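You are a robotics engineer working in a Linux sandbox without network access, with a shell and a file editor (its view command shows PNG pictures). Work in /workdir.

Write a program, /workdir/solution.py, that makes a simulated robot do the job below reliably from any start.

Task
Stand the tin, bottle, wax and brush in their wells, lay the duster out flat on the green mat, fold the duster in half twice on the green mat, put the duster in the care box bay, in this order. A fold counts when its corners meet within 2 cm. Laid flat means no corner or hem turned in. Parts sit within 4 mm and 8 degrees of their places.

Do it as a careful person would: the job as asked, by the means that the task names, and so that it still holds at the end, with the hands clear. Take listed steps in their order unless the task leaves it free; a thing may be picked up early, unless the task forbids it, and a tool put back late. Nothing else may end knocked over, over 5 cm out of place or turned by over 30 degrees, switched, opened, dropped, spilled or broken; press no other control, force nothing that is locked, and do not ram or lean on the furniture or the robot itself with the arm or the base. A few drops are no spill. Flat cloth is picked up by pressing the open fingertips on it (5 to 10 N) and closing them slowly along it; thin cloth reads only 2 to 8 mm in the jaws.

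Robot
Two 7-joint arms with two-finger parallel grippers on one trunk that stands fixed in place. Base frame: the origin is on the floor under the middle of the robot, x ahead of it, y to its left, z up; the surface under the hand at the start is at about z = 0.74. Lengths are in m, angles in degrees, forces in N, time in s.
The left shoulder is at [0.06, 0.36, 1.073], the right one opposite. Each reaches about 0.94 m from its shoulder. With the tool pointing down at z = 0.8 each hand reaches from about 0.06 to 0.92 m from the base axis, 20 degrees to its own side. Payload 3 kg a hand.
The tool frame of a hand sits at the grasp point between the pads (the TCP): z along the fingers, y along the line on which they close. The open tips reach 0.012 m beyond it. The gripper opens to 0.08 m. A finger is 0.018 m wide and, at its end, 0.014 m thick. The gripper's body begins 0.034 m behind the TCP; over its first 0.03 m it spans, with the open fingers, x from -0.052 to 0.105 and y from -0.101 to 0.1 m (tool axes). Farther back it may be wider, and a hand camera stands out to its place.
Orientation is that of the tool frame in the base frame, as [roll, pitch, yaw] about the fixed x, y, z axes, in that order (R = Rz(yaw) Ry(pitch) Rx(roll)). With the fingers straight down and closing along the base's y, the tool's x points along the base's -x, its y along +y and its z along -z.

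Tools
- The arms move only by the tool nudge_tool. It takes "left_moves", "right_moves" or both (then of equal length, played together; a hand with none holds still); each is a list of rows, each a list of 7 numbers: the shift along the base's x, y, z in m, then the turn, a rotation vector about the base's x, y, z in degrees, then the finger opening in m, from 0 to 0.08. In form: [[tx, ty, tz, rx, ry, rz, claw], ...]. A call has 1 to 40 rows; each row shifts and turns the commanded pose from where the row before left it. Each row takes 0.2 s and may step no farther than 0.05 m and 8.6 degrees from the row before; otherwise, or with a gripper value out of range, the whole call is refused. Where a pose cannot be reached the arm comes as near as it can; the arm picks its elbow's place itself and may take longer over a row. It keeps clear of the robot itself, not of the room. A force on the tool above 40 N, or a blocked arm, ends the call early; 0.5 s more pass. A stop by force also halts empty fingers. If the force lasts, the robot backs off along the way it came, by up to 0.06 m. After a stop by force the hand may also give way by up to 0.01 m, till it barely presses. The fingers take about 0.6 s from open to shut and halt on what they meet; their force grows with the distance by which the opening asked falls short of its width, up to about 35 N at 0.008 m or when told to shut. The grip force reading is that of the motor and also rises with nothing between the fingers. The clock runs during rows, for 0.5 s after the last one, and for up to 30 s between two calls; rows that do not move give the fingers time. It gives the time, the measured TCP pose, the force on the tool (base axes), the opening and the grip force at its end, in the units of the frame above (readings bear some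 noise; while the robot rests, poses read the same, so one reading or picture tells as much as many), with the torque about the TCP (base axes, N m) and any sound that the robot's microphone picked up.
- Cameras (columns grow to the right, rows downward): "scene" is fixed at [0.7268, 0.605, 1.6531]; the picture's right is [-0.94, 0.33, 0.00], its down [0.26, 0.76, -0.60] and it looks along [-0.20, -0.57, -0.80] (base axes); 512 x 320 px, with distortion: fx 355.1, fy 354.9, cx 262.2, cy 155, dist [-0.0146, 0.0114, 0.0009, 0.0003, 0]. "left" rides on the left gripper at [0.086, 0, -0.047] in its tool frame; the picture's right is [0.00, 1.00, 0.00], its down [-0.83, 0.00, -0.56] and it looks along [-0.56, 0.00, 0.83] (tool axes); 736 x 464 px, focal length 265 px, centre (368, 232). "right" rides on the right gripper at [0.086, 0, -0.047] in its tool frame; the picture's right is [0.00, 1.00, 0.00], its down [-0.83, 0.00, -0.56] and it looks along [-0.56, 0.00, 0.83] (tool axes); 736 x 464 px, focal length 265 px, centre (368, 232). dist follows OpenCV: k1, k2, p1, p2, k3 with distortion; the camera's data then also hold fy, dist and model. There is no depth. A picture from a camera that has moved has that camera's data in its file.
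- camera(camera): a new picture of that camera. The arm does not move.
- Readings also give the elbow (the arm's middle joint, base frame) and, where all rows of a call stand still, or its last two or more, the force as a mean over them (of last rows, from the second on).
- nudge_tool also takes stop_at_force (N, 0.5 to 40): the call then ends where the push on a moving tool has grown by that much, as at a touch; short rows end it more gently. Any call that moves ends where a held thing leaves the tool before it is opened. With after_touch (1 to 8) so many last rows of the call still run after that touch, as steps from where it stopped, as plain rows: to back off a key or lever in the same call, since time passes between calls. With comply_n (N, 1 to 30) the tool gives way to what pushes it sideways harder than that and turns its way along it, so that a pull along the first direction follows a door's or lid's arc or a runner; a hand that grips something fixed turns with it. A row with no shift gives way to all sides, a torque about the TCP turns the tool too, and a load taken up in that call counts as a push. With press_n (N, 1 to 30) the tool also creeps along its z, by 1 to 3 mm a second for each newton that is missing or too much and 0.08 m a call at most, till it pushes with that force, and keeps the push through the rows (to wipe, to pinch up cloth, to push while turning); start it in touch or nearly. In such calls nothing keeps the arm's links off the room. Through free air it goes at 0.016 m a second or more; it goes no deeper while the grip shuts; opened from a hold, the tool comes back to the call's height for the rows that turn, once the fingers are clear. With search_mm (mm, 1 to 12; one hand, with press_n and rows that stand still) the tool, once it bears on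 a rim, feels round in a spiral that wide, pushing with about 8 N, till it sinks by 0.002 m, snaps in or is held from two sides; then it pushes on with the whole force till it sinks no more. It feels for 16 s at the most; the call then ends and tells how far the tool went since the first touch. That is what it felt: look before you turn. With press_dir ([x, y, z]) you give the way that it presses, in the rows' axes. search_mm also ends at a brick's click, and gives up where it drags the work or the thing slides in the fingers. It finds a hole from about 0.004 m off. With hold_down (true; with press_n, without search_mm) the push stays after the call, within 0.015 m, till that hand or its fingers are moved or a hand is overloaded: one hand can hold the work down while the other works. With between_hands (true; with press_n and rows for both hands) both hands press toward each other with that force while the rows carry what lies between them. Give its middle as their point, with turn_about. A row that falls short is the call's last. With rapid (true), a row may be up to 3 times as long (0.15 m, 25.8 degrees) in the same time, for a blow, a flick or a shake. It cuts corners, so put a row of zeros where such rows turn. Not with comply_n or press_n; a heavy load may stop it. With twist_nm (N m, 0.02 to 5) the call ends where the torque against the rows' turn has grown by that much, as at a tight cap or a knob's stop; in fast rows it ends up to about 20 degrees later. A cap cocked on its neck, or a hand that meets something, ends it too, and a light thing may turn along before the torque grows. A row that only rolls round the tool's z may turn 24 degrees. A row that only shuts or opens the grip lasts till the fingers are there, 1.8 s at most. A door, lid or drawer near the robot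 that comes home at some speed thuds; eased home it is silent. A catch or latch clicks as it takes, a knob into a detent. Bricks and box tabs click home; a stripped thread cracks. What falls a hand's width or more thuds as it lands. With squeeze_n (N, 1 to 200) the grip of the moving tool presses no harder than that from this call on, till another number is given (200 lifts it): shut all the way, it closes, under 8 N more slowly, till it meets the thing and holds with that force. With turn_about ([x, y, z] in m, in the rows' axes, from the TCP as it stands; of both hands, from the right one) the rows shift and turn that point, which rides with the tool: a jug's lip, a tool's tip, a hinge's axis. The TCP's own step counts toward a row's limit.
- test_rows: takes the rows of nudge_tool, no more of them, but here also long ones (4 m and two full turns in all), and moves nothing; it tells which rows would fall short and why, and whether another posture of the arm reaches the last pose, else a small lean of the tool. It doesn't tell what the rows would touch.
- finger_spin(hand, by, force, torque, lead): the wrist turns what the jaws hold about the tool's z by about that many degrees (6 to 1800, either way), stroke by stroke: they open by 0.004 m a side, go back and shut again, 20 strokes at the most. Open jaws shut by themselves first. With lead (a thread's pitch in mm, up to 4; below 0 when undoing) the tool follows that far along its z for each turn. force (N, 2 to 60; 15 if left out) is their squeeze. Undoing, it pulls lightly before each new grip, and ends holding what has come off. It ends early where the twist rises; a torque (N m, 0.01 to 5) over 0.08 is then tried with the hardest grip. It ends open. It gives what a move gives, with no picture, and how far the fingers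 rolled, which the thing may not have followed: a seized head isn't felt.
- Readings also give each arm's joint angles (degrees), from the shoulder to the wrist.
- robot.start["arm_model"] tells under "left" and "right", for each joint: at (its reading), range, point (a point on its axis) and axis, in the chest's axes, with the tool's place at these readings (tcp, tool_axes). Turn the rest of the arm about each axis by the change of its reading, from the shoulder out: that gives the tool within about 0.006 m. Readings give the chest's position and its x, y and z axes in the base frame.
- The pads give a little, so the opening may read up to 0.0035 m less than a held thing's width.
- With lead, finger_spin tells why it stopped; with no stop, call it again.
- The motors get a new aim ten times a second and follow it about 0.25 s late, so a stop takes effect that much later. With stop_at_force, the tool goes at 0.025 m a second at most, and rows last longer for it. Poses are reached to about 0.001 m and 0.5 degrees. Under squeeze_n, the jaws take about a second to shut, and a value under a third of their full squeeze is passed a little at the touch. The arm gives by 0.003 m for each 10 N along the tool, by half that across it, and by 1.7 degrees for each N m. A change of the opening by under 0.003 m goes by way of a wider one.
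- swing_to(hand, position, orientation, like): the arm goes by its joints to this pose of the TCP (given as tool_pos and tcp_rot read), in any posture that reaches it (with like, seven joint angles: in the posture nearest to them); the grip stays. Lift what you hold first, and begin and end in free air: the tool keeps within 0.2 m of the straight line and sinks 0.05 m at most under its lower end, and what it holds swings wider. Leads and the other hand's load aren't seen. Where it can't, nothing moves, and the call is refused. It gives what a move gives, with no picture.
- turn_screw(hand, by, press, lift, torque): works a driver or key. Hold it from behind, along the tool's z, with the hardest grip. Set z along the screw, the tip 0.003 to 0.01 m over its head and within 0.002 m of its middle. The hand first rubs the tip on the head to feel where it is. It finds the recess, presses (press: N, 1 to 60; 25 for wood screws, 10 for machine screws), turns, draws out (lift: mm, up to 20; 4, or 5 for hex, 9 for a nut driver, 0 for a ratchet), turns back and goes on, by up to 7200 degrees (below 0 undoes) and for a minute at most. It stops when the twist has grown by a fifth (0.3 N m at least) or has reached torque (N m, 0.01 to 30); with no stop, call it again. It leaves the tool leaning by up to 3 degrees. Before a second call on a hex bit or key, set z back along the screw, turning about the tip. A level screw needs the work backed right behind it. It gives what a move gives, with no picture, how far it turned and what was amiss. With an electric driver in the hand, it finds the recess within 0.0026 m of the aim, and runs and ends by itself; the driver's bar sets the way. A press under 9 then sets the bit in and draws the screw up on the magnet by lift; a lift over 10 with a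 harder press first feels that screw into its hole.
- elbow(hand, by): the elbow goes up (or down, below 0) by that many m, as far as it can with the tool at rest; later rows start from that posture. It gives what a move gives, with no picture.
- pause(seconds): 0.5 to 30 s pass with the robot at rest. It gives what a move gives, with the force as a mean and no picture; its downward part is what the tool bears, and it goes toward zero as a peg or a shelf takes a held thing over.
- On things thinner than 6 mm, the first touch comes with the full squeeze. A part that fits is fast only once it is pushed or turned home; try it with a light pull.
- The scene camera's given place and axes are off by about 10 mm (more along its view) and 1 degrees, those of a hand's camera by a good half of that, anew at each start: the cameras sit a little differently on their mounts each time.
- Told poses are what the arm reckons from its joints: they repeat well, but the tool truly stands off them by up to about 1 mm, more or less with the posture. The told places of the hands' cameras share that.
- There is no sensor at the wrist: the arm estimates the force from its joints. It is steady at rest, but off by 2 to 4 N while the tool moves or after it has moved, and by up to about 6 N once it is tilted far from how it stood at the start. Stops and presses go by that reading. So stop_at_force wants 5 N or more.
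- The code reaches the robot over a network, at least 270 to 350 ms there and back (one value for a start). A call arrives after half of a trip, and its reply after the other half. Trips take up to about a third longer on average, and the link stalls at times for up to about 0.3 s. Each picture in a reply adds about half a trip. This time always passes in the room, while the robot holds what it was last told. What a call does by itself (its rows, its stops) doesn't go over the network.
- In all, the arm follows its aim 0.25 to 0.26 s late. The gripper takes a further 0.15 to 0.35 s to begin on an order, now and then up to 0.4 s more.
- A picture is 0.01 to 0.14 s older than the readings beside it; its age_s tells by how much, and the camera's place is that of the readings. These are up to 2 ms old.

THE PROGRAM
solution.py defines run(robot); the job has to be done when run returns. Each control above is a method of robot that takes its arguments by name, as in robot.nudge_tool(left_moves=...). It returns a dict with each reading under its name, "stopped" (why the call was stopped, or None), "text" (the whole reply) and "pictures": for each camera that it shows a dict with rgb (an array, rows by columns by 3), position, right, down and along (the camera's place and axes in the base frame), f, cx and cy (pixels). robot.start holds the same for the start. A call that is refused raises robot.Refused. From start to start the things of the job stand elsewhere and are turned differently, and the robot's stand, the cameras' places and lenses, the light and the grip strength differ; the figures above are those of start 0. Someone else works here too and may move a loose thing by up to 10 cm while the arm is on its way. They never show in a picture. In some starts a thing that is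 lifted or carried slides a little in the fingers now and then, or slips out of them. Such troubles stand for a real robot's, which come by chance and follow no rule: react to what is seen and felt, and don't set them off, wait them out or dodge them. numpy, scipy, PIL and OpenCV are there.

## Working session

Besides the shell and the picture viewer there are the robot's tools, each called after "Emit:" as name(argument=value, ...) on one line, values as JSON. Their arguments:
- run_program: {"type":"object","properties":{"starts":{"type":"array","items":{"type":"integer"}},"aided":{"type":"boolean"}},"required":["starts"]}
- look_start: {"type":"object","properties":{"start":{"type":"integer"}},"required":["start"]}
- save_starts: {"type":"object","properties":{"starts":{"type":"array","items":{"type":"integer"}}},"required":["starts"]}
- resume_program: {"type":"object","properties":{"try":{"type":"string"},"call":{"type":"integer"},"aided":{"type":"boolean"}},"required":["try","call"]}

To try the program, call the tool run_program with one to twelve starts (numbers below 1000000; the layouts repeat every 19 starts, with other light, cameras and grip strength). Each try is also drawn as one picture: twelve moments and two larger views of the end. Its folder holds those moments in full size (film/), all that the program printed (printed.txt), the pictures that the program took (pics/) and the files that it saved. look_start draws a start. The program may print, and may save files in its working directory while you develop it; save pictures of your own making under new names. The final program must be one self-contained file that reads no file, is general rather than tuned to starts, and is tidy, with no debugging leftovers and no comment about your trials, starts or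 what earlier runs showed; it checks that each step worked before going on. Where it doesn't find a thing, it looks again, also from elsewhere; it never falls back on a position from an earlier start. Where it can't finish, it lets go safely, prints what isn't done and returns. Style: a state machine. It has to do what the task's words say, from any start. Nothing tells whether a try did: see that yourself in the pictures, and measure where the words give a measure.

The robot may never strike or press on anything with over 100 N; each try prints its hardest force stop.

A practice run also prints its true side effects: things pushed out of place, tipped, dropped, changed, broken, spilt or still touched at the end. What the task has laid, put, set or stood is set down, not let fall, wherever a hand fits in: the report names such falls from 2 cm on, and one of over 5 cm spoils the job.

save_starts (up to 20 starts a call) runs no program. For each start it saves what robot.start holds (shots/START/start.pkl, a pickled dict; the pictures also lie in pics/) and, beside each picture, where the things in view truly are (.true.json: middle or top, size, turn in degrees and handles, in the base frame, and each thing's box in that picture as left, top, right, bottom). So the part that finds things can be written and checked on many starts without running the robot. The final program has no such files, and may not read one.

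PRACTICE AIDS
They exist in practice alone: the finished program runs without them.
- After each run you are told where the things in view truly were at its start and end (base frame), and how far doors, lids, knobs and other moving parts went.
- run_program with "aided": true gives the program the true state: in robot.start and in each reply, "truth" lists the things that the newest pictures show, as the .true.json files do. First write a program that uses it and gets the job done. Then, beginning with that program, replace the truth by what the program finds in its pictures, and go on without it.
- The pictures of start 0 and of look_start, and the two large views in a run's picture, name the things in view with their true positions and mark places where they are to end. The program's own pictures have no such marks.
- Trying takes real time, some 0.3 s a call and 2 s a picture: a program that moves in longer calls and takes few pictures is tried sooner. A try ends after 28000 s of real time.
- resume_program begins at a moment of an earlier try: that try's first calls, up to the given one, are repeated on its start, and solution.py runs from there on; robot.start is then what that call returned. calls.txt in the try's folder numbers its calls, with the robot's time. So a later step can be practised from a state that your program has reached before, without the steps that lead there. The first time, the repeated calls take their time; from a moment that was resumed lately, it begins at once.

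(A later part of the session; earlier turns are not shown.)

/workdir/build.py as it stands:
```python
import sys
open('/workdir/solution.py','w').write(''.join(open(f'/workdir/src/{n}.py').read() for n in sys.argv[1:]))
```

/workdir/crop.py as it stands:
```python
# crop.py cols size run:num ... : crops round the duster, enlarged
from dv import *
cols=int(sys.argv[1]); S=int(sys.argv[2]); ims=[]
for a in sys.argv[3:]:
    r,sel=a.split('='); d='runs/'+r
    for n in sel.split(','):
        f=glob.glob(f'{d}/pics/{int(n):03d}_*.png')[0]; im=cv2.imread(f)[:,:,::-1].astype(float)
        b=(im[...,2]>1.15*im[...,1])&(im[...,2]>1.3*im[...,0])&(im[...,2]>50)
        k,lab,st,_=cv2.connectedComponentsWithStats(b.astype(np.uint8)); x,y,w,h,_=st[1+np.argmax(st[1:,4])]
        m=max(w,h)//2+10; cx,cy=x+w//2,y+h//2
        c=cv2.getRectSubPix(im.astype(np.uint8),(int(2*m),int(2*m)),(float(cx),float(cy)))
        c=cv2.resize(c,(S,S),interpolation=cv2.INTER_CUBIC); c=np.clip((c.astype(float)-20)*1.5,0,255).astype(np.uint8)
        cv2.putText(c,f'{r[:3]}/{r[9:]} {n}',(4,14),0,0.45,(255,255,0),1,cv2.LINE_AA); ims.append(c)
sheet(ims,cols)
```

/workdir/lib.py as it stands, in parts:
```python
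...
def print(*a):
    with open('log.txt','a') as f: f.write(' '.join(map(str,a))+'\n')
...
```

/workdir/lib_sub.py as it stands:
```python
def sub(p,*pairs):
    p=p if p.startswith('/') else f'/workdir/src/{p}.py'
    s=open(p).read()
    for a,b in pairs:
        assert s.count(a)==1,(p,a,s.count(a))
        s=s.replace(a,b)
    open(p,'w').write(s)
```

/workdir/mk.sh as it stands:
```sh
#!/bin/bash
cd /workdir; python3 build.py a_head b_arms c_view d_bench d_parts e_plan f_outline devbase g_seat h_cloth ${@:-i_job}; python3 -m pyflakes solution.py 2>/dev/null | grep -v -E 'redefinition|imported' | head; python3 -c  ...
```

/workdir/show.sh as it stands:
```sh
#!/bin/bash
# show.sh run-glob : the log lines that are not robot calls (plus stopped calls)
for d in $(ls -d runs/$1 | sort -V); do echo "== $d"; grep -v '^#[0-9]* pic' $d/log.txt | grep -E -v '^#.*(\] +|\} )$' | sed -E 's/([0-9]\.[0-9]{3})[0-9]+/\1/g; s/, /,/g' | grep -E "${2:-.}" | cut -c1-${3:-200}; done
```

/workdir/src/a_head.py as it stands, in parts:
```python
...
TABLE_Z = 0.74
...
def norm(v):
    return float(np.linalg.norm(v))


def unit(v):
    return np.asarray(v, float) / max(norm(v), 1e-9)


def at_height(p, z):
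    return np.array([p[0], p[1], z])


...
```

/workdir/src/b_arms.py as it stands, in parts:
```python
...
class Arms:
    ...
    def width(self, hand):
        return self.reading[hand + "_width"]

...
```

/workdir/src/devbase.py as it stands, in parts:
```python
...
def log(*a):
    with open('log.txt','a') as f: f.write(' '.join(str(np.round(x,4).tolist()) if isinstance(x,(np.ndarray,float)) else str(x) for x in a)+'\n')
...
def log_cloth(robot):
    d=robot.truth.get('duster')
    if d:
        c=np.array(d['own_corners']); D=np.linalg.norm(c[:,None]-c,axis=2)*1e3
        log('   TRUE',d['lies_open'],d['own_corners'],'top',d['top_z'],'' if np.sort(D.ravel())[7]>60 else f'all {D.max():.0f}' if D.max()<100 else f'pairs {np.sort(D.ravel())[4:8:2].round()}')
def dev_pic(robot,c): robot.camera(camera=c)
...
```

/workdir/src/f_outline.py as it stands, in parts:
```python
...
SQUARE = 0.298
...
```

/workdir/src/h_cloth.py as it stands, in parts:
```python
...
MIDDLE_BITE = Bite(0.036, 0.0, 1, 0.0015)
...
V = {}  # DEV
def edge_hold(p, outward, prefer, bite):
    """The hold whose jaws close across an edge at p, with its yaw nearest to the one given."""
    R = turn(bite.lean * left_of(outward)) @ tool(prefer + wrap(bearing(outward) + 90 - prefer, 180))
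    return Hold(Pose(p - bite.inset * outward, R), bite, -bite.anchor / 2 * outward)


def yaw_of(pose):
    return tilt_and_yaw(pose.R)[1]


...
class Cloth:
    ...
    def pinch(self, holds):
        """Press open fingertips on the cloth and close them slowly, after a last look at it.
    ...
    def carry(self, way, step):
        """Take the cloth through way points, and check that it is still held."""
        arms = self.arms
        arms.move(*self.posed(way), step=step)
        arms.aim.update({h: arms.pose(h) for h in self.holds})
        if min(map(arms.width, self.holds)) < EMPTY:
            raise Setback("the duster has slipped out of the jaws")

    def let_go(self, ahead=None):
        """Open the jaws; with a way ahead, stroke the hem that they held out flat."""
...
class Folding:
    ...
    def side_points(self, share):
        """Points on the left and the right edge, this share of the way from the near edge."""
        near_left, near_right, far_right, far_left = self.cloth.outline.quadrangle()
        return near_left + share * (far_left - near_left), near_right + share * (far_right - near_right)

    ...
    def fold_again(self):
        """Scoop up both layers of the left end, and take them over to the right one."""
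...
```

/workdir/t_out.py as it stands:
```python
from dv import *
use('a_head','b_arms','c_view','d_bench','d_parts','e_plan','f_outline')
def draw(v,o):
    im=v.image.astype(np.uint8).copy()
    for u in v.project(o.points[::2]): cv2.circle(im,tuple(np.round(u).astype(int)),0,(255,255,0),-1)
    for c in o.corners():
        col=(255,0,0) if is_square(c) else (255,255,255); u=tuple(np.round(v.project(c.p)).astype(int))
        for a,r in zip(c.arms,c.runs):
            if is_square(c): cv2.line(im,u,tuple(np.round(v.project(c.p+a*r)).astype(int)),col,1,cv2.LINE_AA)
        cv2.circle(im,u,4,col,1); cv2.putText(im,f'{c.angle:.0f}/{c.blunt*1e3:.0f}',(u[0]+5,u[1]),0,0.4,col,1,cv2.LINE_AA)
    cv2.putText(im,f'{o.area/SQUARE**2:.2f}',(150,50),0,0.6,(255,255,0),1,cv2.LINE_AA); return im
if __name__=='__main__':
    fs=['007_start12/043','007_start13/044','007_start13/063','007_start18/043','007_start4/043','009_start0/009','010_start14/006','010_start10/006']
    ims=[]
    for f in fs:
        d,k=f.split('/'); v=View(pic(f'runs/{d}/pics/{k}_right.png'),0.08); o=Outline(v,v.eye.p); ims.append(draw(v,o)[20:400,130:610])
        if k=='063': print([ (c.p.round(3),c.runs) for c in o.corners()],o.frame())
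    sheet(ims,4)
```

```bash
cd /workdir; cat tops.py; tail -25 runs/045_start66/log.txt | cut -c1-220
```

```text
# tops.py run-glob cols scale : the top views of the duster with outlines and true corners
from t_out import *
import re,time
def shots(d):
    out={}
    with open(d+'/shots.pkl','rb') as f:
        while True:
            try: s=pickle.load(f); out[os.path.basename(s['file'])]=s
            except EOFError: return out
def views(d,tag='outline'):
    E,C,mat,box=pickle.load(open(d+'/cal.dev','rb')); S=shots(d); L=open(d+'/log.txt').read().split('\n')
    for i,l in enumerate(L):
        m=re.search(r'pic (\d+_(left|right)\.png)',l)
        if m and re.match(tag,L[i+1]):
            act=next((x for x in L[i+2:i+5] if x.startswith('ACT')),'')
            yield m[1],View(pic(d+'/pics/'+m[1]),S[m[1]]['jaw'],E[m[2]],C[m[2]]),S[m[1]]['truth'].get('duster'),act,Pose(*mat)
if __name__=='__main__':
    ims=[]; cols=int(sys.argv[2]); sc=float(sys.argv[3]); sel=sys.argv[4] if len(sys.argv)>4 else ':'
    for d in sorted(sum([glob.glob('runs/'+g) for g in sys.argv[1].split(',')],[]),key=lambda s:int(s.split('start')[-1])):
        row=[]
        for name,v,t,act,mat in eval('list(views(d))['+sel+']'):
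            try: im=draw(v,Outline(v,mat.p-[0.1,0,-0.003],0.42))
            except Setback: im=v.image.astype(np.uint8)
            for c in (t['own_corners'] if t else []): cv2.drawMarker(im,tuple(np.round(v.project(np.array(c))).astype(int)),(255,0,255),1,6)
            for x,y in re.findall(r'\[(-?[\d.]+), ?(-?[\d.]+)\]',act): cv2.circle(im,tuple(np.round(v.project(np.array([float(x),float(y),0.745]))).astype(int)),7,(0,0,0),2)
            c=np.round(v.project(mat.p)).astype(int); x0,y0=np.clip(c[0]-165,0,736-330),np.clip(c[1]-140,0,464-290)
            im=im[y0:y0+290,x0:x0+330].copy(); cv2.putText(im,f"{d.split('start')[-1]}/{name[:3]} {act[4:8]} {t['lies_open'] if t else ''}",(4,283),0,0.6,(255,255,0),2,cv2.LINE_AA)
            row.append(cv2.resize(im,None,fx=sc,fy=sc,interpolation=cv2.INTER_AREA))
        ims+=row
    sheet(ims,cols); print(len(ims))
#119 pic 149_right.png
outline 1.2798 False [([0.454, -0.201], 133, [0.02, 0.07], 0), ([0.454, -0.383], 88, [0.29, 0.13], 4), ([0.752, -0.396], 95, [0.29, 0.3], 3), ([0.767, -0.109], 97, [0.21, 0.29], 2), ([0.593, -0.081], 57, [0.03, 0.04], 0)
   TRUE 0.98 [[0.748, -0.395, 0.754], [0.763, -0.111, 0.755], [0.48, -0.088, 0.75], [0.461, -0.379, 0.741]] top 0.755 
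#120 t=346.2 r=768 right [0.4997, -0.1356, 1.0449] rot [-179.6, -34.1, -0.2] F [-0.4, 0.1, 0.5] w 0.08 q [-31, -34, 66, 151, 35, 18, -173]  
#121 pic 151_right.png
outline 1.1597 True [([0.454, -0.382], 89, [0.29, 0.07], 7), ([0.754, -0.397], 92, [0.29, 0.3], 5), ([0.768, -0.112], 96, [0.22, 0.29], 2), ([0.6, -0.081], 16, [0.02, 0.06], 0), ([0.581, 0.018], 152, [0.02, 0.09], 0), ([
   TRUE 0.98 [[0.748, -0.395, 0.754], [0.763, -0.111, 0.755], [0.48, -0.088, 0.75], [0.461, -0.379, 0.741]] top 0.755 
sides 0 [124.8635, 5.6815, 91.4474, 12.9115] 1.1597 corner gaps [-8, 2, 4, 97]
ACT tip [0.4856, 0.0254] [0.7486, -0.1375] 0.17
#123 t=352.0 r=776 left [0.485, 0.0263, 0.8405] rot [179.9, 0.0, 131.2] F [1.1, 0.1, -0.2] w 0.0248 q [-2, 27, 38, 128, -30, 34, 10]  
#123 t=352.0 r=776 right [0.7481, -0.1366, 0.8383] rot [-179.9, -0.3, -8.2] F [-1.2, 1.4, -0.5] w 0.08 q [-131, -57, 137, 81, 42, 58, -174]  
#124 pic 155_left.png
SETBACK the duster is not in sight
#125 t=354.2 r=780 left [0.4849, 0.0266, 0.911] rot [179.9, 0.1, 131.2] F [-0.5, -0.1, -1.0] w 0.0248 q [-8, 17, 46, 128, -19, 41, 3]  
#125 t=354.2 r=780 right [0.7477, -0.1371, 0.9081] rot [-180.0, -0.3, -8.2] F [0.0, 0.3, -0.3] w 0.08 q [-129, -52, 133, 81, 39, 64, -173]  
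#126 t=357.9 r=784 left [0.399, 0.5807, 1.0211] rot [179.8, 0.2, 135.1] F [0.1, -2.0, -0.2] w 0.0248 q [-41, -22, 8, 149, 4, 52, -81]  
#127 t=361.2 r=787 right [0.5505, -0.2795, 1.0745] rot [-179.9, -34.2, -0.2] F [-0.4, -1.0, 1.7] w 0.08 q [-33, -27, 47, 150, 35, 17, -194]  
#128 pic 159_right.png
outline 1.2704 False [([0.454, -0.384], 86, [0.29, 0.12], 5), ([0.752, -0.396], 94, [0.29, 0.3], 2), ([0.767, -0.109], 97, [0.23, 0.29], 2), ([0.546, -0.073], 157, [0.02, 0.02], 0), ([0.553, -0.082], 4, [0.04, 0.01], 0),
   TRUE 0.98 [[0.748, -0.395, 0.754], [0.763, -0.111, 0.755], [0.48, -0.088, 0.75], [0.461, -0.379, 0.741]] top 0.755 
#129 t=364.3 r=792 right [0.4994, -0.1372, 1.0443] rot [-179.9, -34.2, -0.2] F [-0.2, -1.2, 1.2] w 0.08 q [-32, -34, 66, 151, 35, 18, -173]  
#130 pic 161_right.png
outline 1.1651 True [([0.453, -0.383], 87, [0.29, 0.11], 6), ([0.753, -0.397], 93, [0.29, 0.3], 5), ([0.768, -0.112], 96, [0.22, 0.29], 1), ([0.75, -0.081], 1, [0.17, 0.2], 0), ([0.579, 0.018], 73, [0.03, 0.1], 3), ([0.5
   TRUE 0.98 [[0.748, -0.395, 0.754], [0.763, -0.111, 0.755], [0.48, -0.088, 0.75], [0.461, -0.379, 0.741]] top 0.755 
sides 0 [132.3751, 7.6055, 27.2728, 28.7562] 1.1651 corner gaps [-1, 2, 7, 13]
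```

```bash
cd /workdir; cat f1.py | head -30; python3 f1.py '045_*,044_*' | cut -c1-230; python3 crop.py 5 320 045_start27=109,120 045_start30=078,091 045_start34=118 045_start36=135,146 045_start55=126,138 045_start64=169,180 045_start65=111,131 045_start68=081,093 2>&1 | tail -1; grep -B4 'ACT fold2' runs/045_*/log.txt | grep pic
```

```text
import glob,re,sys,numpy as np
for d in sorted(sum([glob.glob('runs/'+g) for g in sys.argv[1].split(',')],[])):
    L=open(d+'/log.txt').read().split('\n')
    for i in [k for k,l in enumerate(L) if l.startswith('ACT fold1')]:
        T=lambda l:np.array(eval(re.search(r'\[\[.*\]\]',l)[0]))*1e3
        c0=T([l for l in L[:i] if 'TRUE' in l][-1]); m=c0.mean(0)
        o=[int(np.argmax((c0-m)[:,:2]@v)) for v in ((-1,1),(1,1),(-1,-1),(1,-1))]; c0=c0[o]
        out=[d[5:],]; prev=''; pos={}; sh=[]
        for l in L[i:]:
            mm=re.match(r'#\d+ t=\S+ r=\d+ (left|right) (\[.*?\])',l)
            if mm: pos[mm[1]]=np.array(eval(mm[2]))*1e3
            if l.startswith('shift'): sh.append(l.split('lean')[1].strip())
            if 'TRUE' in l:
                c=T(l)[o]; tag=prev.split()[0]
                if tag=='pinched':
                    u=[(c0[k+1]-c0[k])[:2]/np.linalg.norm((c0[k+1]-c0[k])[:2]) for k in (0,2)]
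                    out.append('off '+str([round(float((pos[h]-(c0[k]+c0[k+1])/2)[:2]@u[k//2]),1) for h,k in (('left',0),('right',2))])+' lean '+','.join(sh)+' w '+str(np.round(eval(re.search(r'\[.*?\]',prev)[0]),1).tolist())+' moved '+str((c-c0)[:,0].round().astype(int).tolist()))
                elif tag in('hanging','laid','outline'):
                    out.append(tag[:4]+' '+str((c[0]-c[1]).round().astype(int).tolist())+str((c[2]-c[3]).round().astype(int).tolist()))
                    if tag=='outline': break
            if not l.startswith('#') and l.strip(): prev=l if 'TRUE' not in l else 'x'
        print(' | '.join(out).replace(', ',','))
044_start38 | off [1.8,-0.1] lean 0,0 w [2.2,2.2] moved [17,-18,18,-16] | hang [-21,6,-3][-7,11,1] | laid [0,6,9][1,12,3] | outl [0,6,9][0,12,3]
044_start40 | off [0.7,4.2] lean 0,0 w [2.6,2.6] moved [16,-20,18,-14] | hang [-22,-5,0][-18,-2,-2] | laid [-2,-4,2][-3,-2,6] | outl [-2,-4,2][-3,-2,6]
044_start40 | off [1.5,4.9] lean 0,0 w [2.2,2.2] moved [22,-35,16,-14] | hang [-46,-34,-11][-27,-24,-7] | laid [-38,-16,4][-16,-28,8] | outl [-39,-17,3][-17,-28,8]
044_start45 | off [2.2,1.4] lean 0,0 w [2.4,2.4] moved [17,-16,18,-15] | hang [-20,6,-5][-7,7,3] | laid [-1,4,4][-3,9,6] | outl [-2,4,4][-3,8,5]
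044_start46 | off [0.8,2.5] lean 0,0 w [2.1,2.1] moved [17,-14,13,-24] | hang [-14,-2,-6][-10,-4,-4] | laid [-5,-3,7][-1,-5,4] | outl [-5,-3,7][-1,-5,5]
044_start46 | off [7.7,-1.2] lean 0,0 w [2.3,2.3] moved [16,-5,18,-15] | hang [-4,6,-1][-6,8,8] | laid [1,5,6][2,8,3] | outl [1,5,6][2,8,3]
044_start47 | off [6.2,9.6] lean 0,0 w [2.0,2.2] moved [18,-17,35,-25] | hang [-47,-26,-17][-14,-22,4] | laid [-30,-23,3][12,-22,4] | outl [-31,-25,4][11,-23,4]
044_start49 | off [0.6,3.1] lean 0,0 w [2.2,2.2] moved [20,-16,18,-15] | hang [-17,-6,-3][-12,-8,-1] | laid [-2,-7,1][-1,-5,2] | outl [-2,-7,1][0,-5,2]
044_start49 | off [0.1,5.7] lean 0,0 w [2.2,2.2] moved [16,-17,17,-15] | hang [-24,-9,1][-8,-6,-4] | laid [0,-6,15][-7,-1,3] | outl [0,-6,14][-7,-1,3]
044_start50 | off [1.6,-0.5] lean 0,0 w [1.9,2.2] moved [17,-14,19,-15] | hang [-24,-6,-1][-9,-5,1] | laid [-3,-9,10][0,-5,2] | outl [-4,-9,9][0,-5,1]
044_start50 | off [1.6,-2.9] lean 0,0 w [2.8,2.8] moved [15,-15,23,-18] | hang [-21,14,19][-40,35,11] | laid [18,6,11][3,44,4] | outl [16,5,12][1,44,3]
045_start27 | off [3.8,-4.1] lean 0,0 w [2.2,2.3] moved [18,-14,20,-31] | hang [-16,10,-4][-62,34,-6] | laid [-5,15,5][-16,25,22] | outl [-5,15,6][-19,25,19]
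045_start30 | off [1.5,4.4] lean 0,0 w [2.2,2.2] moved [18,-16,19,-16] | hang [-6,2,1][-12,9,-5] | laid [-1,3,2][-3,8,2] | outl [-2,3,3][-3,8,2]
045_start34 | off [1.1,3.9] lean 0,0 w [2.2,2.2] moved [20,-15,16,-34] | hang [1,12,11][-15,19,-22] | laid [5,15,-2][-17,17,0] | outl [5,15,-2][-19,17,0]
045_start36 | off [0.6,2.2] lean 0,0 w [2.0,2.2] moved [17,-14,18,-16] | hang [-14,-11,-3][-4,-9,2] | laid [-2,-13,13][-1,-7,1] | outl [-1,-13,13][0,-7,1]
045_start55 | off [3.6,8.8] lean 0,0 w [2.4,2.4] moved [18,-17,18,-13] | hang [-15,-4,-2][-32,-3,-5] | laid [-1,-1,2][-2,1,7] | outl [0,-1,2][-4,1,6]
045_start64 | off [3.4,5.6] lean 0,0 w [2.4,2.4] moved [19,-15,18,-16] | hang [-14,-4,-4][-22,-9,-3] | laid [-3,-7,4][-16,-16,8] | outl [-3,-7,4][-16,-16,8]
045_start65 | off [4.5,-0.7] lean 0,0 w [2.2,2.5] moved [18,-16,16,-22] | hang [-17,9,-3][-107,20,-7] | laid [-2,12,6][-33,11,4] | outl [-2,12,6][-33,11,4]
045_start68 | off [2.6,-0.9] lean 0,0 w [2.2,2.2] moved [17,-15,19,-16] | hang [-19,5,-2][-16,10,-1] | laid [-11,17,7][1,9,6] | outl [-12,16,6][0,9,6]
IndexError: list index out of range
runs/045_start27/log.txt-#83 pic 108_right.png
runs/045_start30/log.txt-#57 pic 078_right.png
runs/045_start34/log.txt-#88 pic 116_right.png
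runs/045_start34/log.txt-#94 pic 123_right.png
runs/045_start34/log.txt-#104 pic 135_right.png
runs/045_start36/log.txt-#105 pic 134_right.png
runs/045_start55/log.txt-#97 pic 126_right.png
runs/045_start64/log.txt-#134 pic 169_right.png
runs/045_start65/log.txt-#82 pic 108_right.png
runs/045_start65/log.txt-#92 pic 120_right.png
runs/045_start68/log.txt-#58 pic 080_right.png
```

```bash
cd /workdir; cat > sh1.py <<'E'
import glob,re,sys,numpy as np
for d in sorted(sum([glob.glob('runs/'+g) for g in sys.argv[1].split(',')],[])):
    L=open(d+'/log.txt').read().split('\n')
    for i in [k for k,l in enumerate(L) if l.startswith('ACT fold1')]:
        T=lambda l:np.array(eval(re.search(r'\[\[.*\]\]',l)[0]))*1e3
        c0=T([l for l in L[:i] if 'TRUE' in l][-1]); m=c0.mean(0)
        o=[int(np.argmax((c0-m)[:,:2]@v)) for v in ((-1,1),(1,1),(-1,-1),(1,-1))]; c0=c0[o]
        S=[T(l)[o] for l in L[i:] if 'TRUE' in l][:4]
        if len(S)<4: continue
        ax=((c0[0]+c0[1])-(c0[2]+c0[3]))[:2]; ax/=np.linalg.norm(ax)
        f=lambda c:[round(float((c[0]-c[1])[:2]@ax)),round(float((c[2]-c[3])[:2]@ax))]
        g=lambda c:[int(c[0,1]-c[1,1]),int(c[2,1]-c[3,1])]
        side=lambda c:[round(np.linalg.norm(c[a]-c[b])) for a,b in ((0,2),(1,3),(0,1),(2,3))]
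        print(d[5:],'yaw',round(np.degrees(np.arctan2(-ax[0],ax[1]))),'flat',f(c0),'pinched',f(S[0]),'hang',g(S[1]),'laid',g(S[3]),'near,far,l,r',side(c0),'z',(c0[:,2]-740).astype(int).tolist(),'hang w',side(S[1])[:2])
E
python3 sh1.py '045_*,044_*'
```

```text
044_start38 yaw 0 flat [10, 11] pinched [8, 11] hang [6, 11] laid [6, 12] near,far,l,r [288, 289, 291, 293] z [8, 13, 3, 1] hang w [288, 293]
044_start40 yaw 3 flat [1, -5] pinched [-4, -7] hang [-5, -2] laid [-4, -2] near,far,l,r [290, 284, 291, 292] z [2, 1, 6, 5] hang w [290, 293]
044_start40 yaw 4 flat [-1, -12] pinched [-8, -16] hang [-34, -24] laid [-17, -28] near,far,l,r [293, 282, 291, 286] z [11, 3, 7, 13] hang w [276, 283]
044_start45 yaw 0 flat [5, 10] pinched [6, 6] hang [6, 7] laid [4, 8] near,far,l,r [290, 294, 289, 294] z [2, 13, 4, 6] hang w [293, 294]
044_start46 yaw 0 flat [0, -9] pinched [1, -4] hang [-2, -4] laid [-3, -5] near,far,l,r [294, 285, 287, 281] z [7, 10, 5, 15] hang w [291, 289]
044_start46 yaw 2 flat [21, 14] pinched [11, 14] hang [6, 8] laid [5, 8] near,far,l,r [288, 282, 275, 284] z [13, 1, 1, 7] hang w [286, 289]
044_start47 yaw 0 flat [-7, -5] pinched [-11, -11] hang [-26, -22] laid [-25, -23] near,far,l,r [293, 295, 276, 274] z [4, 17, 6, 16] hang w [292, 293]
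044_start49 yaw -1 flat [-3, -9] pinched [-2, -9] hang [-6, -8] laid [-7, -5] near,far,l,r [292, 286, 287, 289] z [1, 13, 1, 15] hang w [290, 288]
044_start49 yaw 4 flat [-8, -10] pinched [-8, -9] hang [-9, -6] laid [-6, -1] near,far,l,r [293, 291, 295, 286] z [6, 2, 6, 8] hang w [288, 290]
044_start50 yaw -4 flat [-7, -5] pinched [-7, -7] hang [-6, -5] laid [-9, -5] near,far,l,r [286, 288, 284, 293] z [9, 8, 1, 7] hang w [285, 287]
044_start50 yaw -4 flat [8, 7] pinched [5, 9] hang [14, 35] laid [5, 44] near,far,l,r [290, 289, 285, 289] z [12, 13, 1, 1] hang w [270, 288]
045_start27 yaw 2 flat [13, 22] pinched [17, 26] hang [10, 34] laid [15, 25] near,far,l,r [283, 292, 290, 280] z [4, 6, 25, 9] hang w [271, 293]
045_start30 yaw -1 flat [3, 2] pinched [2, 4] hang [2, 9] laid [3, 8] near,far,l,r [284, 283, 290, 289] z [3, 3, 1, 12] hang w [282, 289]
045_start34 yaw -1 flat [13, 1] pinched [15, 13] hang [12, 19] laid [15, 17] near,far,l,r [293, 281, 288, 292] z [1, 5, 1, 9] hang w [284, 291]
045_start36 yaw 0 flat [-14, -13] pinched [-15, -12] hang [-11, -9] laid [-13, -7] near,far,l,r [286, 287, 286, 294] z [13, 11, 1, 7] hang w [288, 290]
045_start55 yaw 11 flat [2, -3] pinched [-4, -3] hang [-4, -3] laid [-1, 1] near,far,l,r [292, 286, 291, 279] z [1, 15, 14, 11] hang w [288, 292]
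045_start64 yaw -1 flat [-5, -5] pinched [-5, -8] hang [-4, -9] laid [-7, -16] near,far,l,r [287, 287, 290, 289] z [3, 13, 5, 14] hang w [290, 285]
045_start65 yaw 2 flat [15, 13] pinched [13, 15] hang [9, 20] laid [12, 11] near,far,l,r [289, 288, 292, 287] z [6, 7, 4, 10] hang w [278, 292]
045_start68 yaw -1 flat [11, 3] pinched [7, 8] hang [5, 10] laid [16, 9] near,far,l,r [292, 284, 286, 291] z [6, 14, 2, 12] hang w [286, 291]
```

```bash
cd /workdir; python3 - <<'E'
from lib_sub import sub
sub('h_cloth',
('''    def crimp(self):''','''    def fold_by_middle(self):
        cloth, arms, bite = self.cloth, self.arms, V.get('bite2', MIDDLE_BITE._replace(layers=2))
        left, right = self.side_points(V.get('s', 0.5))
        middle, across = (left + right) / 2, unit(right - left)
        cloth.pinch({"right": edge_hold(middle, across, 0, bite)})
        yaw, length = yaw_of(arms.aim["right"]), V.get('length', (SQUARE - bite.jaw) / 2)
        top = TABLE_Z + length + 0.04
        for z in (TABLE_Z + 0.07, top):
            cloth.carry([{"right": (at_height(middle, z), yaw)}], 0.025)
            log('hanging', [arms.width('right') * 1000]); dev_pic(cloth.bench.robot, 'scene'); dev_pic(cloth.bench.robot, 'right'); log_cloth(cloth.bench.robot)  # DEV
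        end = middle - 0.06 * across
        way = [(length + 0.06, top)] + [((length + 0.06) * s, TABLE_Z + 0.018 + length * s ** 0.8) for s in np.linspace(1, 0, 7)]
        cloth.carry([{"right": (at_height(end + d * across, z), yaw)} for d, z in way], 0.025)
        log('laid', [0]); log_cloth(cloth.bench.robot)  # DEV
        cloth.let_go()

    def crimp(self):'''))
sub('i_job',("        self.folding.fold_again()\n","        self.folding.fold_by_middle() if V.get('mid') else self.folding.fold_again()\n"))
E
./mk.sh; cat > queue.txt <<'E'
run='045_start55',folds=1,mid=1,s=0.5,docrimp=0,nostow=1,cycles=1
run='045_start55',folds=1,mid=1,s=0.85,length=0.165,docrimp=0,nostow=1,cycles=1
run='045_start55',folds=1,mid=1,s=0.68,length=0.145,docrimp=0,nostow=1,cycles=1
E
sed -n 93,99p runs/045_start55/calls.txt | cut -c1-100
```

```text
93 304.5 s nudge_tool
94 306.1 s nudge_tool
95 310.2 s nudge_tool
96 314.4 s nudge_tool
97 314.7 s camera
98 321.2 s nudge_tool
99 321.5 s camera
```

Emit:
resume_program(try="045_start55", call=97, aided=true)

```text
start 55: the program ran to its end; ended at 358 s after 18 calls; force stops 0; side effects: none; picture: runs/046_start55/film.png
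truly, at the start (base frame, m): dubbin tin middle [0.528, 0.32, 0.754], turned 103.0 degrees; oil bottle middle [0.616, 0.354, 0.779], turned 83.0 degrees; wax block middle [0.529, 0.246, 0.757], turned 122.0 degrees; horsehair brush middle [0.485, 0.165, 0.757], turned -151.0 degrees; duster middle [0.687, -0.172, 0.762], its own corners [[0.655, -0.062, 0.746], [0.669, -0.183, 0.741], [0.787, -0.202, 0.747], [0.617, -0.143, 0.741]], 19% lying open; green mat top [0.678, -0.13, 0.74], turned -90.0 degrees; care box bay top [0.691, 0.195, 0.746], turned -90.0 degrees; wooden care box middle [0.728, 0.195, 0.753], turned -90.0 degrees; pocket panel middle [0.768, -0.445, 0.759], turned -90.0 degrees; order box lid flap middle [0.698, 0.538, 0.741], turned to 0.0 degrees (shut 90.0, open 0.0)
truly, at the end (base frame, m): dubbin tin middle [0.528, 0.32, 0.754], turned 103.0 degrees; oil bottle middle [0.616, 0.354, 0.779], turned 83.0 degrees; wax block middle [0.529, 0.246, 0.757], turned 122.0 degrees; horsehair brush middle [0.485, 0.165, 0.757], turned -151.0 degrees; duster middle [0.579, -0.133, 0.752], its own corners [[0.49, -0.168, 0.756], [0.505, -0.175, 0.749], [0.584, -0.093, 0.741], [0.6, -0.239, 0.75]], 28% lying open; green mat top [0.678, -0.13, 0.74], turned -90.0 degrees; care box bay top [0.691, 0.195, 0.746], turned -90.0 degrees; order box right lid wing middle [0.589, 0.638, 0.741], turned to 0.0 degrees (shut 90.0, open 0.0); order box right back ear middle [0.58, 0.75, 0.741], turned to 0.0 degrees (shut 90.0, open 0.0); order box lid flap middle [0.698, 0.538, 0.741], turned to 0.0 degrees (shut 90.0, open 0.0); order box lid middle [0.698, 0.641, 0.741], turned to 0.0 degrees (shut 90.0, open 0.0); order box right side middle [0.58, 0.861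, 0.741], turned to 0.0 degrees (shut 90.0, open 0.0); order box back wall middle [0.698, 0.749, 0.741], turned to -0.0 degrees (shut 90.0, open 0.0)
truly, parts that move: order box lid flap turns from 90 (shut) to 0 (open) degrees: 0 at the start, 0 to 0 on the way, 0 at the end; order box right lid wing turns from 90 (shut) to 0 (open) degrees: 0 at the start, 0 to 0 on the way, 0 at the end; order box right back ear turns from 90 (shut) to 0 (open) degrees: 0 at the start, 0 to 0 on the way, 0 at the end; order box lid turns from 90 (shut) to 0 (open) degrees: 0 at the start, 0 to 0 on the way, 0 at the end; order box right side turns from 90 (shut) to 0 (open) degrees: 0 at the start, 0 to 0 on the way, 0 at the end; order box back wall turns from 90 (shut) to 0 (open) degrees: -0 at the start, -0 to -0 on the way, -0 at the end
run='045_start55',folds=1,mid=1,s=0.5,docrimp=0,nostow=1,cycles=1
```

Emit:
resume_program(try="045_start55", call=97, aided=true)

```text
start 55: the program ran to its end; ended at 359 s after 18 calls; force stops 0; side effects: none; picture: runs/047_start55/film.png
truly, at the start (base frame, m): dubbin tin middle [0.528, 0.32, 0.754], turned 103.0 degrees; oil bottle middle [0.616, 0.354, 0.779], turned 83.0 degrees; wax block middle [0.529, 0.246, 0.757], turned 122.0 degrees; horsehair brush middle [0.485, 0.165, 0.757], turned -151.0 degrees; duster middle [0.687, -0.172, 0.762], its own corners [[0.655, -0.062, 0.746], [0.669, -0.183, 0.741], [0.787, -0.202, 0.747], [0.617, -0.143, 0.741]], 19% lying open; green mat top [0.678, -0.13, 0.74], turned -90.0 degrees; care box bay top [0.691, 0.195, 0.746], turned -90.0 degrees; wooden care box middle [0.728, 0.195, 0.753], turned -90.0 degrees; pocket panel middle [0.768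, -0.445, 0.759], turned -90.0 degrees; order box lid flap middle [0.698, 0.538, 0.741], turned to 0.0 degrees (shut 90.0, open 0.0)
truly, at the end (base frame, m): dubbin tin middle [0.528, 0.32, 0.754], turned 103.0 degrees; oil bottle middle [0.616, 0.354, 0.779], turned 83.0 degrees; wax block middle [0.529, 0.246, 0.757], turned 122.0 degrees; horsehair brush middle [0.485, 0.165, 0.757], turned -151.0 degrees; duster middle [0.595, -0.118, 0.753], its own corners [[0.518, -0.182, 0.748], [0.549, -0.176, 0.741], [0.563, -0.202, 0.741], [0.54, -0.196, 0.745]], 22% lying open; green mat top [0.678, -0.13, 0.74], turned -90.0 degrees; care box bay top [0.691, 0.195, 0.746], turned -90.0 degrees; order box right lid wing middle [0.589, 0.638, 0.741], turned to 0.0 degrees (shut 90.0, open 0.0); order box right back ear middle [0.58, 0.75, 0.741], turned to 0.0 degrees (shut 90.0, open 0.0); order box lid flap middle [0.698, 0.538, 0.741], turned to 0.0 degrees (shut 90.0, open 0.0); order box lid middle [0.698, 0.641, 0.741], turned to 0.0 degrees (shut 90.0, open 0.0); order box right side middle [0.58, 0.861, 0.741], turned to 0.0 degrees (shut 90.0, open 0.0); order box back wall middle [0.698, 0.749, 0.741], turned to -0.0 degrees (shut 90.0, open 0.0)
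truly, parts that move: order box lid flap turns from 90 (shut) to 0 (open) degrees: 0 at the start, 0 to 0 on the way, 0 at the end; order box right lid wing turns from 90 (shut) to 0 (open) degrees: 0 at the start, 0 to 0 on the way, 0 at the end; order box right back ear turns from 90 (shut) to 0 (open) degrees: 0 at the start, 0 to 0 on the way, 0 at the end; order box lid turns from 90 (shut) to 0 (open) degrees: 0 at the start, 0 to 0 on the way, 0 at the end; order box right side turns from 90 (shut) to 0 (open) degrees: 0 at the start, 0 to 0 on the way, 0 at the end; order box back wall turns from 90 (shut) to 0 (open) degrees: -0 at the start, -0 to -0 on the way, -0 at the end
run='045_start55',folds=1,mid=1,s=0.85,length=0.165,docrimp=0,nostow=1,cycles=1
```

Emit:
resume_program(try="045_start55", call=97, aided=true)

```text
start 55: the program ran to its end; ended at 355 s after 18 calls; force stops 0; side effects: none; picture: runs/048_start55/film.png
truly, at the start (base frame, m): dubbin tin middle [0.528, 0.32, 0.754], turned 103.0 degrees; oil bottle middle [0.616, 0.354, 0.779], turned 83.0 degrees; wax block middle [0.529, 0.246, 0.757], turned 122.0 degrees; horsehair brush middle [0.485, 0.165, 0.757], turned -151.0 degrees; duster middle [0.687, -0.172, 0.762], its own corners [[0.655, -0.062, 0.746], [0.669, -0.183, 0.741], [0.787, -0.202, 0.747], [0.617, -0.143, 0.741]], 19% lying open; green mat top [0.678, -0.13, 0.74], turned -90.0 degrees; care box bay top [0.691, 0.195, 0.746], turned -90.0 degrees; wooden care box middle [0.728, 0.195, 0.753], turned -90.0 degrees; pocket panel middle [0.768, -0.445, 0.759], turned -90.0 degrees; order box lid flap middle [0.698, 0.538, 0.741], turned to 0.0 degrees (shut 90.0, open 0.0)
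truly, at the end (base frame, m): dubbin tin middle [0.528, 0.32, 0.754], turned 103.0 degrees; oil bottle middle [0.616, 0.354, 0.779], turned 83.0 degrees; wax block middle [0.529, 0.246, 0.757], turned 122.0 degrees; horsehair brush middle [0.485, 0.165, 0.757], turned -151.0 degrees; duster middle [0.607, -0.13, 0.753], its own corners [[0.521, -0.17, 0.75], [0.551, -0.195, 0.744], [0.589, -0.148, 0.741], [0.603, -0.22, 0.752]], 26% lying open; green mat top [0.678, -0.13, 0.74], turned -90.0 degrees; care box bay top [0.691, 0.195, 0.746], turned -90.0 degrees; order box right lid wing middle [0.589, 0.638, 0.741], turned to 0.0 degrees (shut 90.0, open 0.0); order box right back ear middle [0.58, 0.75, 0.741], turned to 0.0 degrees (shut 90.0, open 0.0); order box lid flap middle [0.698, 0.538, 0.741], turned to 0.0 degrees (shut 90.0, open 0.0); order box lid middle [0.698, 0.641, 0.741], turned to 0.0 degrees (shut 90.0, open 0.0); order box right side middle [0.58, 0.861, 0.741], turned to 0.0 degrees (shut 90.0, open 0.0); order box back wall middle [0.698, 0.749, 0.741], turned to -0.0 degrees (shut 90.0, open 0.0)
truly, parts that move: order box lid flap turns from 90 (shut) to 0 (open) degrees: 0 at the start, 0 to 0 on the way, 0 at the end; order box right lid wing turns from 90 (shut) to 0 (open) degrees: 0 at the start, 0 to 0 on the way, 0 at the end; order box right back ear turns from 90 (shut) to 0 (open) degrees: 0 at the start, 0 to 0 on the way, 0 at the end; order box lid turns from 90 (shut) to 0 (open) degrees: 0 at the start, 0 to 0 on the way, 0 at the end; order box right side turns from 90 (shut) to 0 (open) degrees: 0 at the start, 0 to 0 on the way, 0 at the end; order box back wall turns from 90 (shut) to 0 (open) degrees: -0 at the start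, -0 to -0 on the way, -0 at the end
run='045_start55',folds=1,mid=1,s=0.68,length=0.145,docrimp=0,nostow=1,cycles=1
```

```bash
cd /workdir; ./show.sh '04[678]_*' 'VARI|TRUE|ACT|SETB|pinched|sides' 170; ls runs/046_start55/pics | grep png
```

```text
== runs/046_start55
VARIANT run='045_start55',folds=1,mid=1,s=0.5,docrimp=0,nostow=1,cycles=1
   TRUE 0.51 [[0.507,-0.25,0.755],[0.507,0.042,0.743],[0.507,0.043,0.741],[0.511,-0.251,0.749]] top 0.756 pairs [2. 7.]
sides 1 [-3.893,-2.749,-7.205,1.288] 0.977 corner gaps [4,0,0,0]
ACT fold2
pinched [2.4] ['right']
   TRUE 0.46 [[0.506,-0.233,0.754],[0.512,0.028,0.743],[0.509,0.039,0.741],[0.513,-0.247,0.749]] top 0.761 pairs [12. 16.]
   TRUE 0.45 [[0.494,-0.212,0.751],[0.501,0.004,0.741],[0.509,0.039,0.741],[0.513,-0.248,0.748]] top 0.81 pairs [36. 41.]
   TRUE 0.24 [[0.495,-0.11,0.772],[0.509,-0.092,0.763],[0.587,0.012,0.741],[0.587,-0.23,0.748]] top 0.911 
   TRUE 0.28 [[0.492,-0.168,0.755],[0.505,-0.175,0.748],[0.584,-0.093,0.741],[0.6,-0.239,0.75]] top 0.795 
   TRUE 0.28 [[0.49,-0.168,0.756],[0.505,-0.175,0.749],[0.584,-0.093,0.741],[0.6,-0.239,0.75]] top 0.791 
sides 2 [27.503,1.355,26.332,9.927] 1.101 corner gaps [12,7,21,40]
ACT unfold
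== runs/047_start55
VARIANT run='045_start55',folds=1,mid=1,s=0.85,length=0.165,docrimp=0,nostow=1,cycles=1
   TRUE 0.51 [[0.507,-0.25,0.755],[0.507,0.042,0.743],[0.507,0.043,0.741],[0.511,-0.251,0.749]] top 0.756 pairs [2. 7.]
sides 1 [-3.930,-2.693,-7.361,1.153] 0.977 corner gaps [4,0,0,0]
ACT fold2
pinched [2.7] ['right']
   TRUE 0.47 [[0.519,-0.245,0.753],[0.521,0.039,0.743],[0.521,0.04,0.741],[0.522,-0.247,0.749]] top 0.759 pairs [2. 5.]
   TRUE 0.42 [[0.529,-0.233,0.753],[0.53,0.028,0.743],[0.529,0.029,0.741],[0.532,-0.234,0.749]] top 0.811 pairs [2. 5.]
   TRUE 0.12 [[0.562,-0.151,0.779],[0.592,-0.108,0.768],[0.598,-0.106,0.76],[0.584,-0.125,0.763]] top 0.945 all 61
   TRUE 0.21 [[0.522,-0.18,0.751],[0.554,-0.176,0.744],[0.566,-0.194,0.741],[0.545,-0.194,0.75]] top 0.774 all 47
   TRUE 0.22 [[0.518,-0.182,0.748],[0.549,-0.176,0.741],[0.563,-0.202,0.741],[0.54,-0.196,0.745]] top 0.775 all 50
sides 2 [-26.492,-8.881,13.576,-3.990] 0.882 corner gaps [11,14,6,20]
ACT unfold
== runs/048_start55
VARIANT run='045_start55',folds=1,mid=1,s=0.68,length=0.145,docrimp=0,nostow=1,cycles=1
   TRUE 0.51 [[0.507,-0.25,0.755],[0.507,0.042,0.743],[0.507,0.043,0.741],[0.511,-0.251,0.749]] top 0.756 pairs [2. 7.]
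sides 1 [-3.930,-2.693,-7.361,1.153] 0.977 corner gaps [4,0,0,0]
ACT fold2
pinched [2.0] ['right']
   TRUE 0.47 [[0.516,-0.242,0.754],[0.515,0.032,0.743],[0.513,0.04,0.741],[0.517,-0.248,0.749]] top 0.761 pairs [8. 8.]
   TRUE 0.43 [[0.52,-0.232,0.751],[0.517,0.018,0.743],[0.519,0.036,0.741],[0.526,-0.241,0.749]] top 0.811 pairs [11. 18.]
   TRUE 0.14 [[0.546,-0.082,0.765],[0.562,-0.067,0.762],[0.586,-0.062,0.741],[0.58,-0.161,0.741]] top 0.926 all 99
   TRUE 0.26 [[0.521,-0.167,0.752],[0.551,-0.194,0.745],[0.589,-0.148,0.741],[0.606,-0.218,0.753]] top 0.783 all 99
   TRUE 0.26 [[0.521,-0.17,0.75],[0.551,-0.195,0.744],[0.589,-0.148,0.741],[0.603,-0.22,0.752]] top 0.779 all 96
sides 2 [22.892,9.933,19.173,-27.516] 1.019 corner gaps [1,44,15,12]
ACT unfold
127_right.png
129_right.png
131_right.png
137_scene.png
138_right.png
140_scene.png
141_right.png
146_right.png
```

```bash
cd /workdir; for r in 046 047 048; do grep -o 'r=[0-9]*' runs/${r}_start55/log.txt | tail -1; stat -c %y runs/${r}_start55/log.txt; done; python3 crop.py 4 330 046_start55=138,140,141,146 047_start55=138,140,141,146 048_start55=138,140,141,146
```

```text
r=126
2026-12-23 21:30:29.780185833 +0000
r=131
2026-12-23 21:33:28.695649267 +0000
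r=112
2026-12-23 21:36:02.205762205 +0000Traceback (most recent call last):
  File "/workdir/crop.py", line 7, in <module>
    f=glob.glob(f'{d}/pics/{int(n):03d}_*.png')[0]; im=cv2.imread(f)[:,:,::-1].astype(float)
      ~~~~~~~~~~~~~~~~~~~~~~~~~~~~~~~~~~~~~~~~~^^^
IndexError: list index out of range
```

View /workdir/v/m.png

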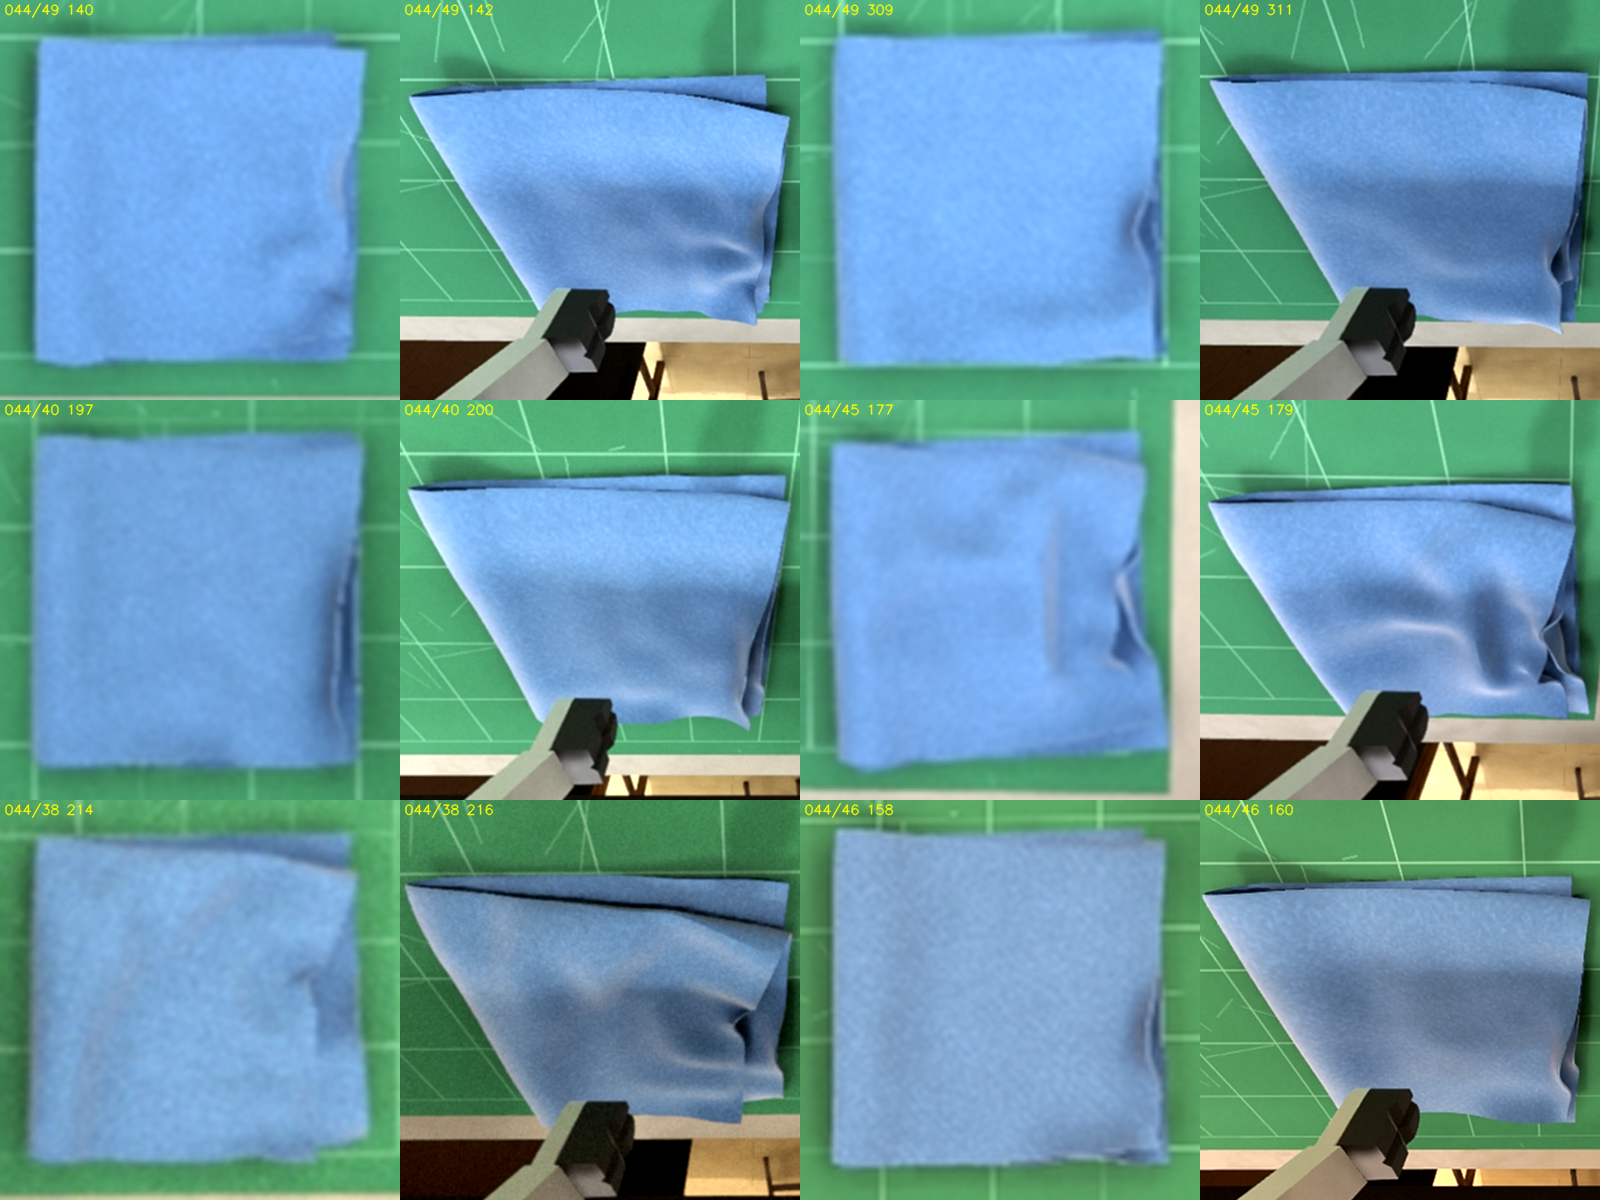

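```bash
cd /workdir; a=""; for r in 046 047 048; do a="$a ${r}_start55=$(ls runs/${r}_start55/pics | grep png | tail -4 | cut -c1-3 | paste -sd,)"; done; python3 crop.py 4 300 $a
```

```text
(no output)
```

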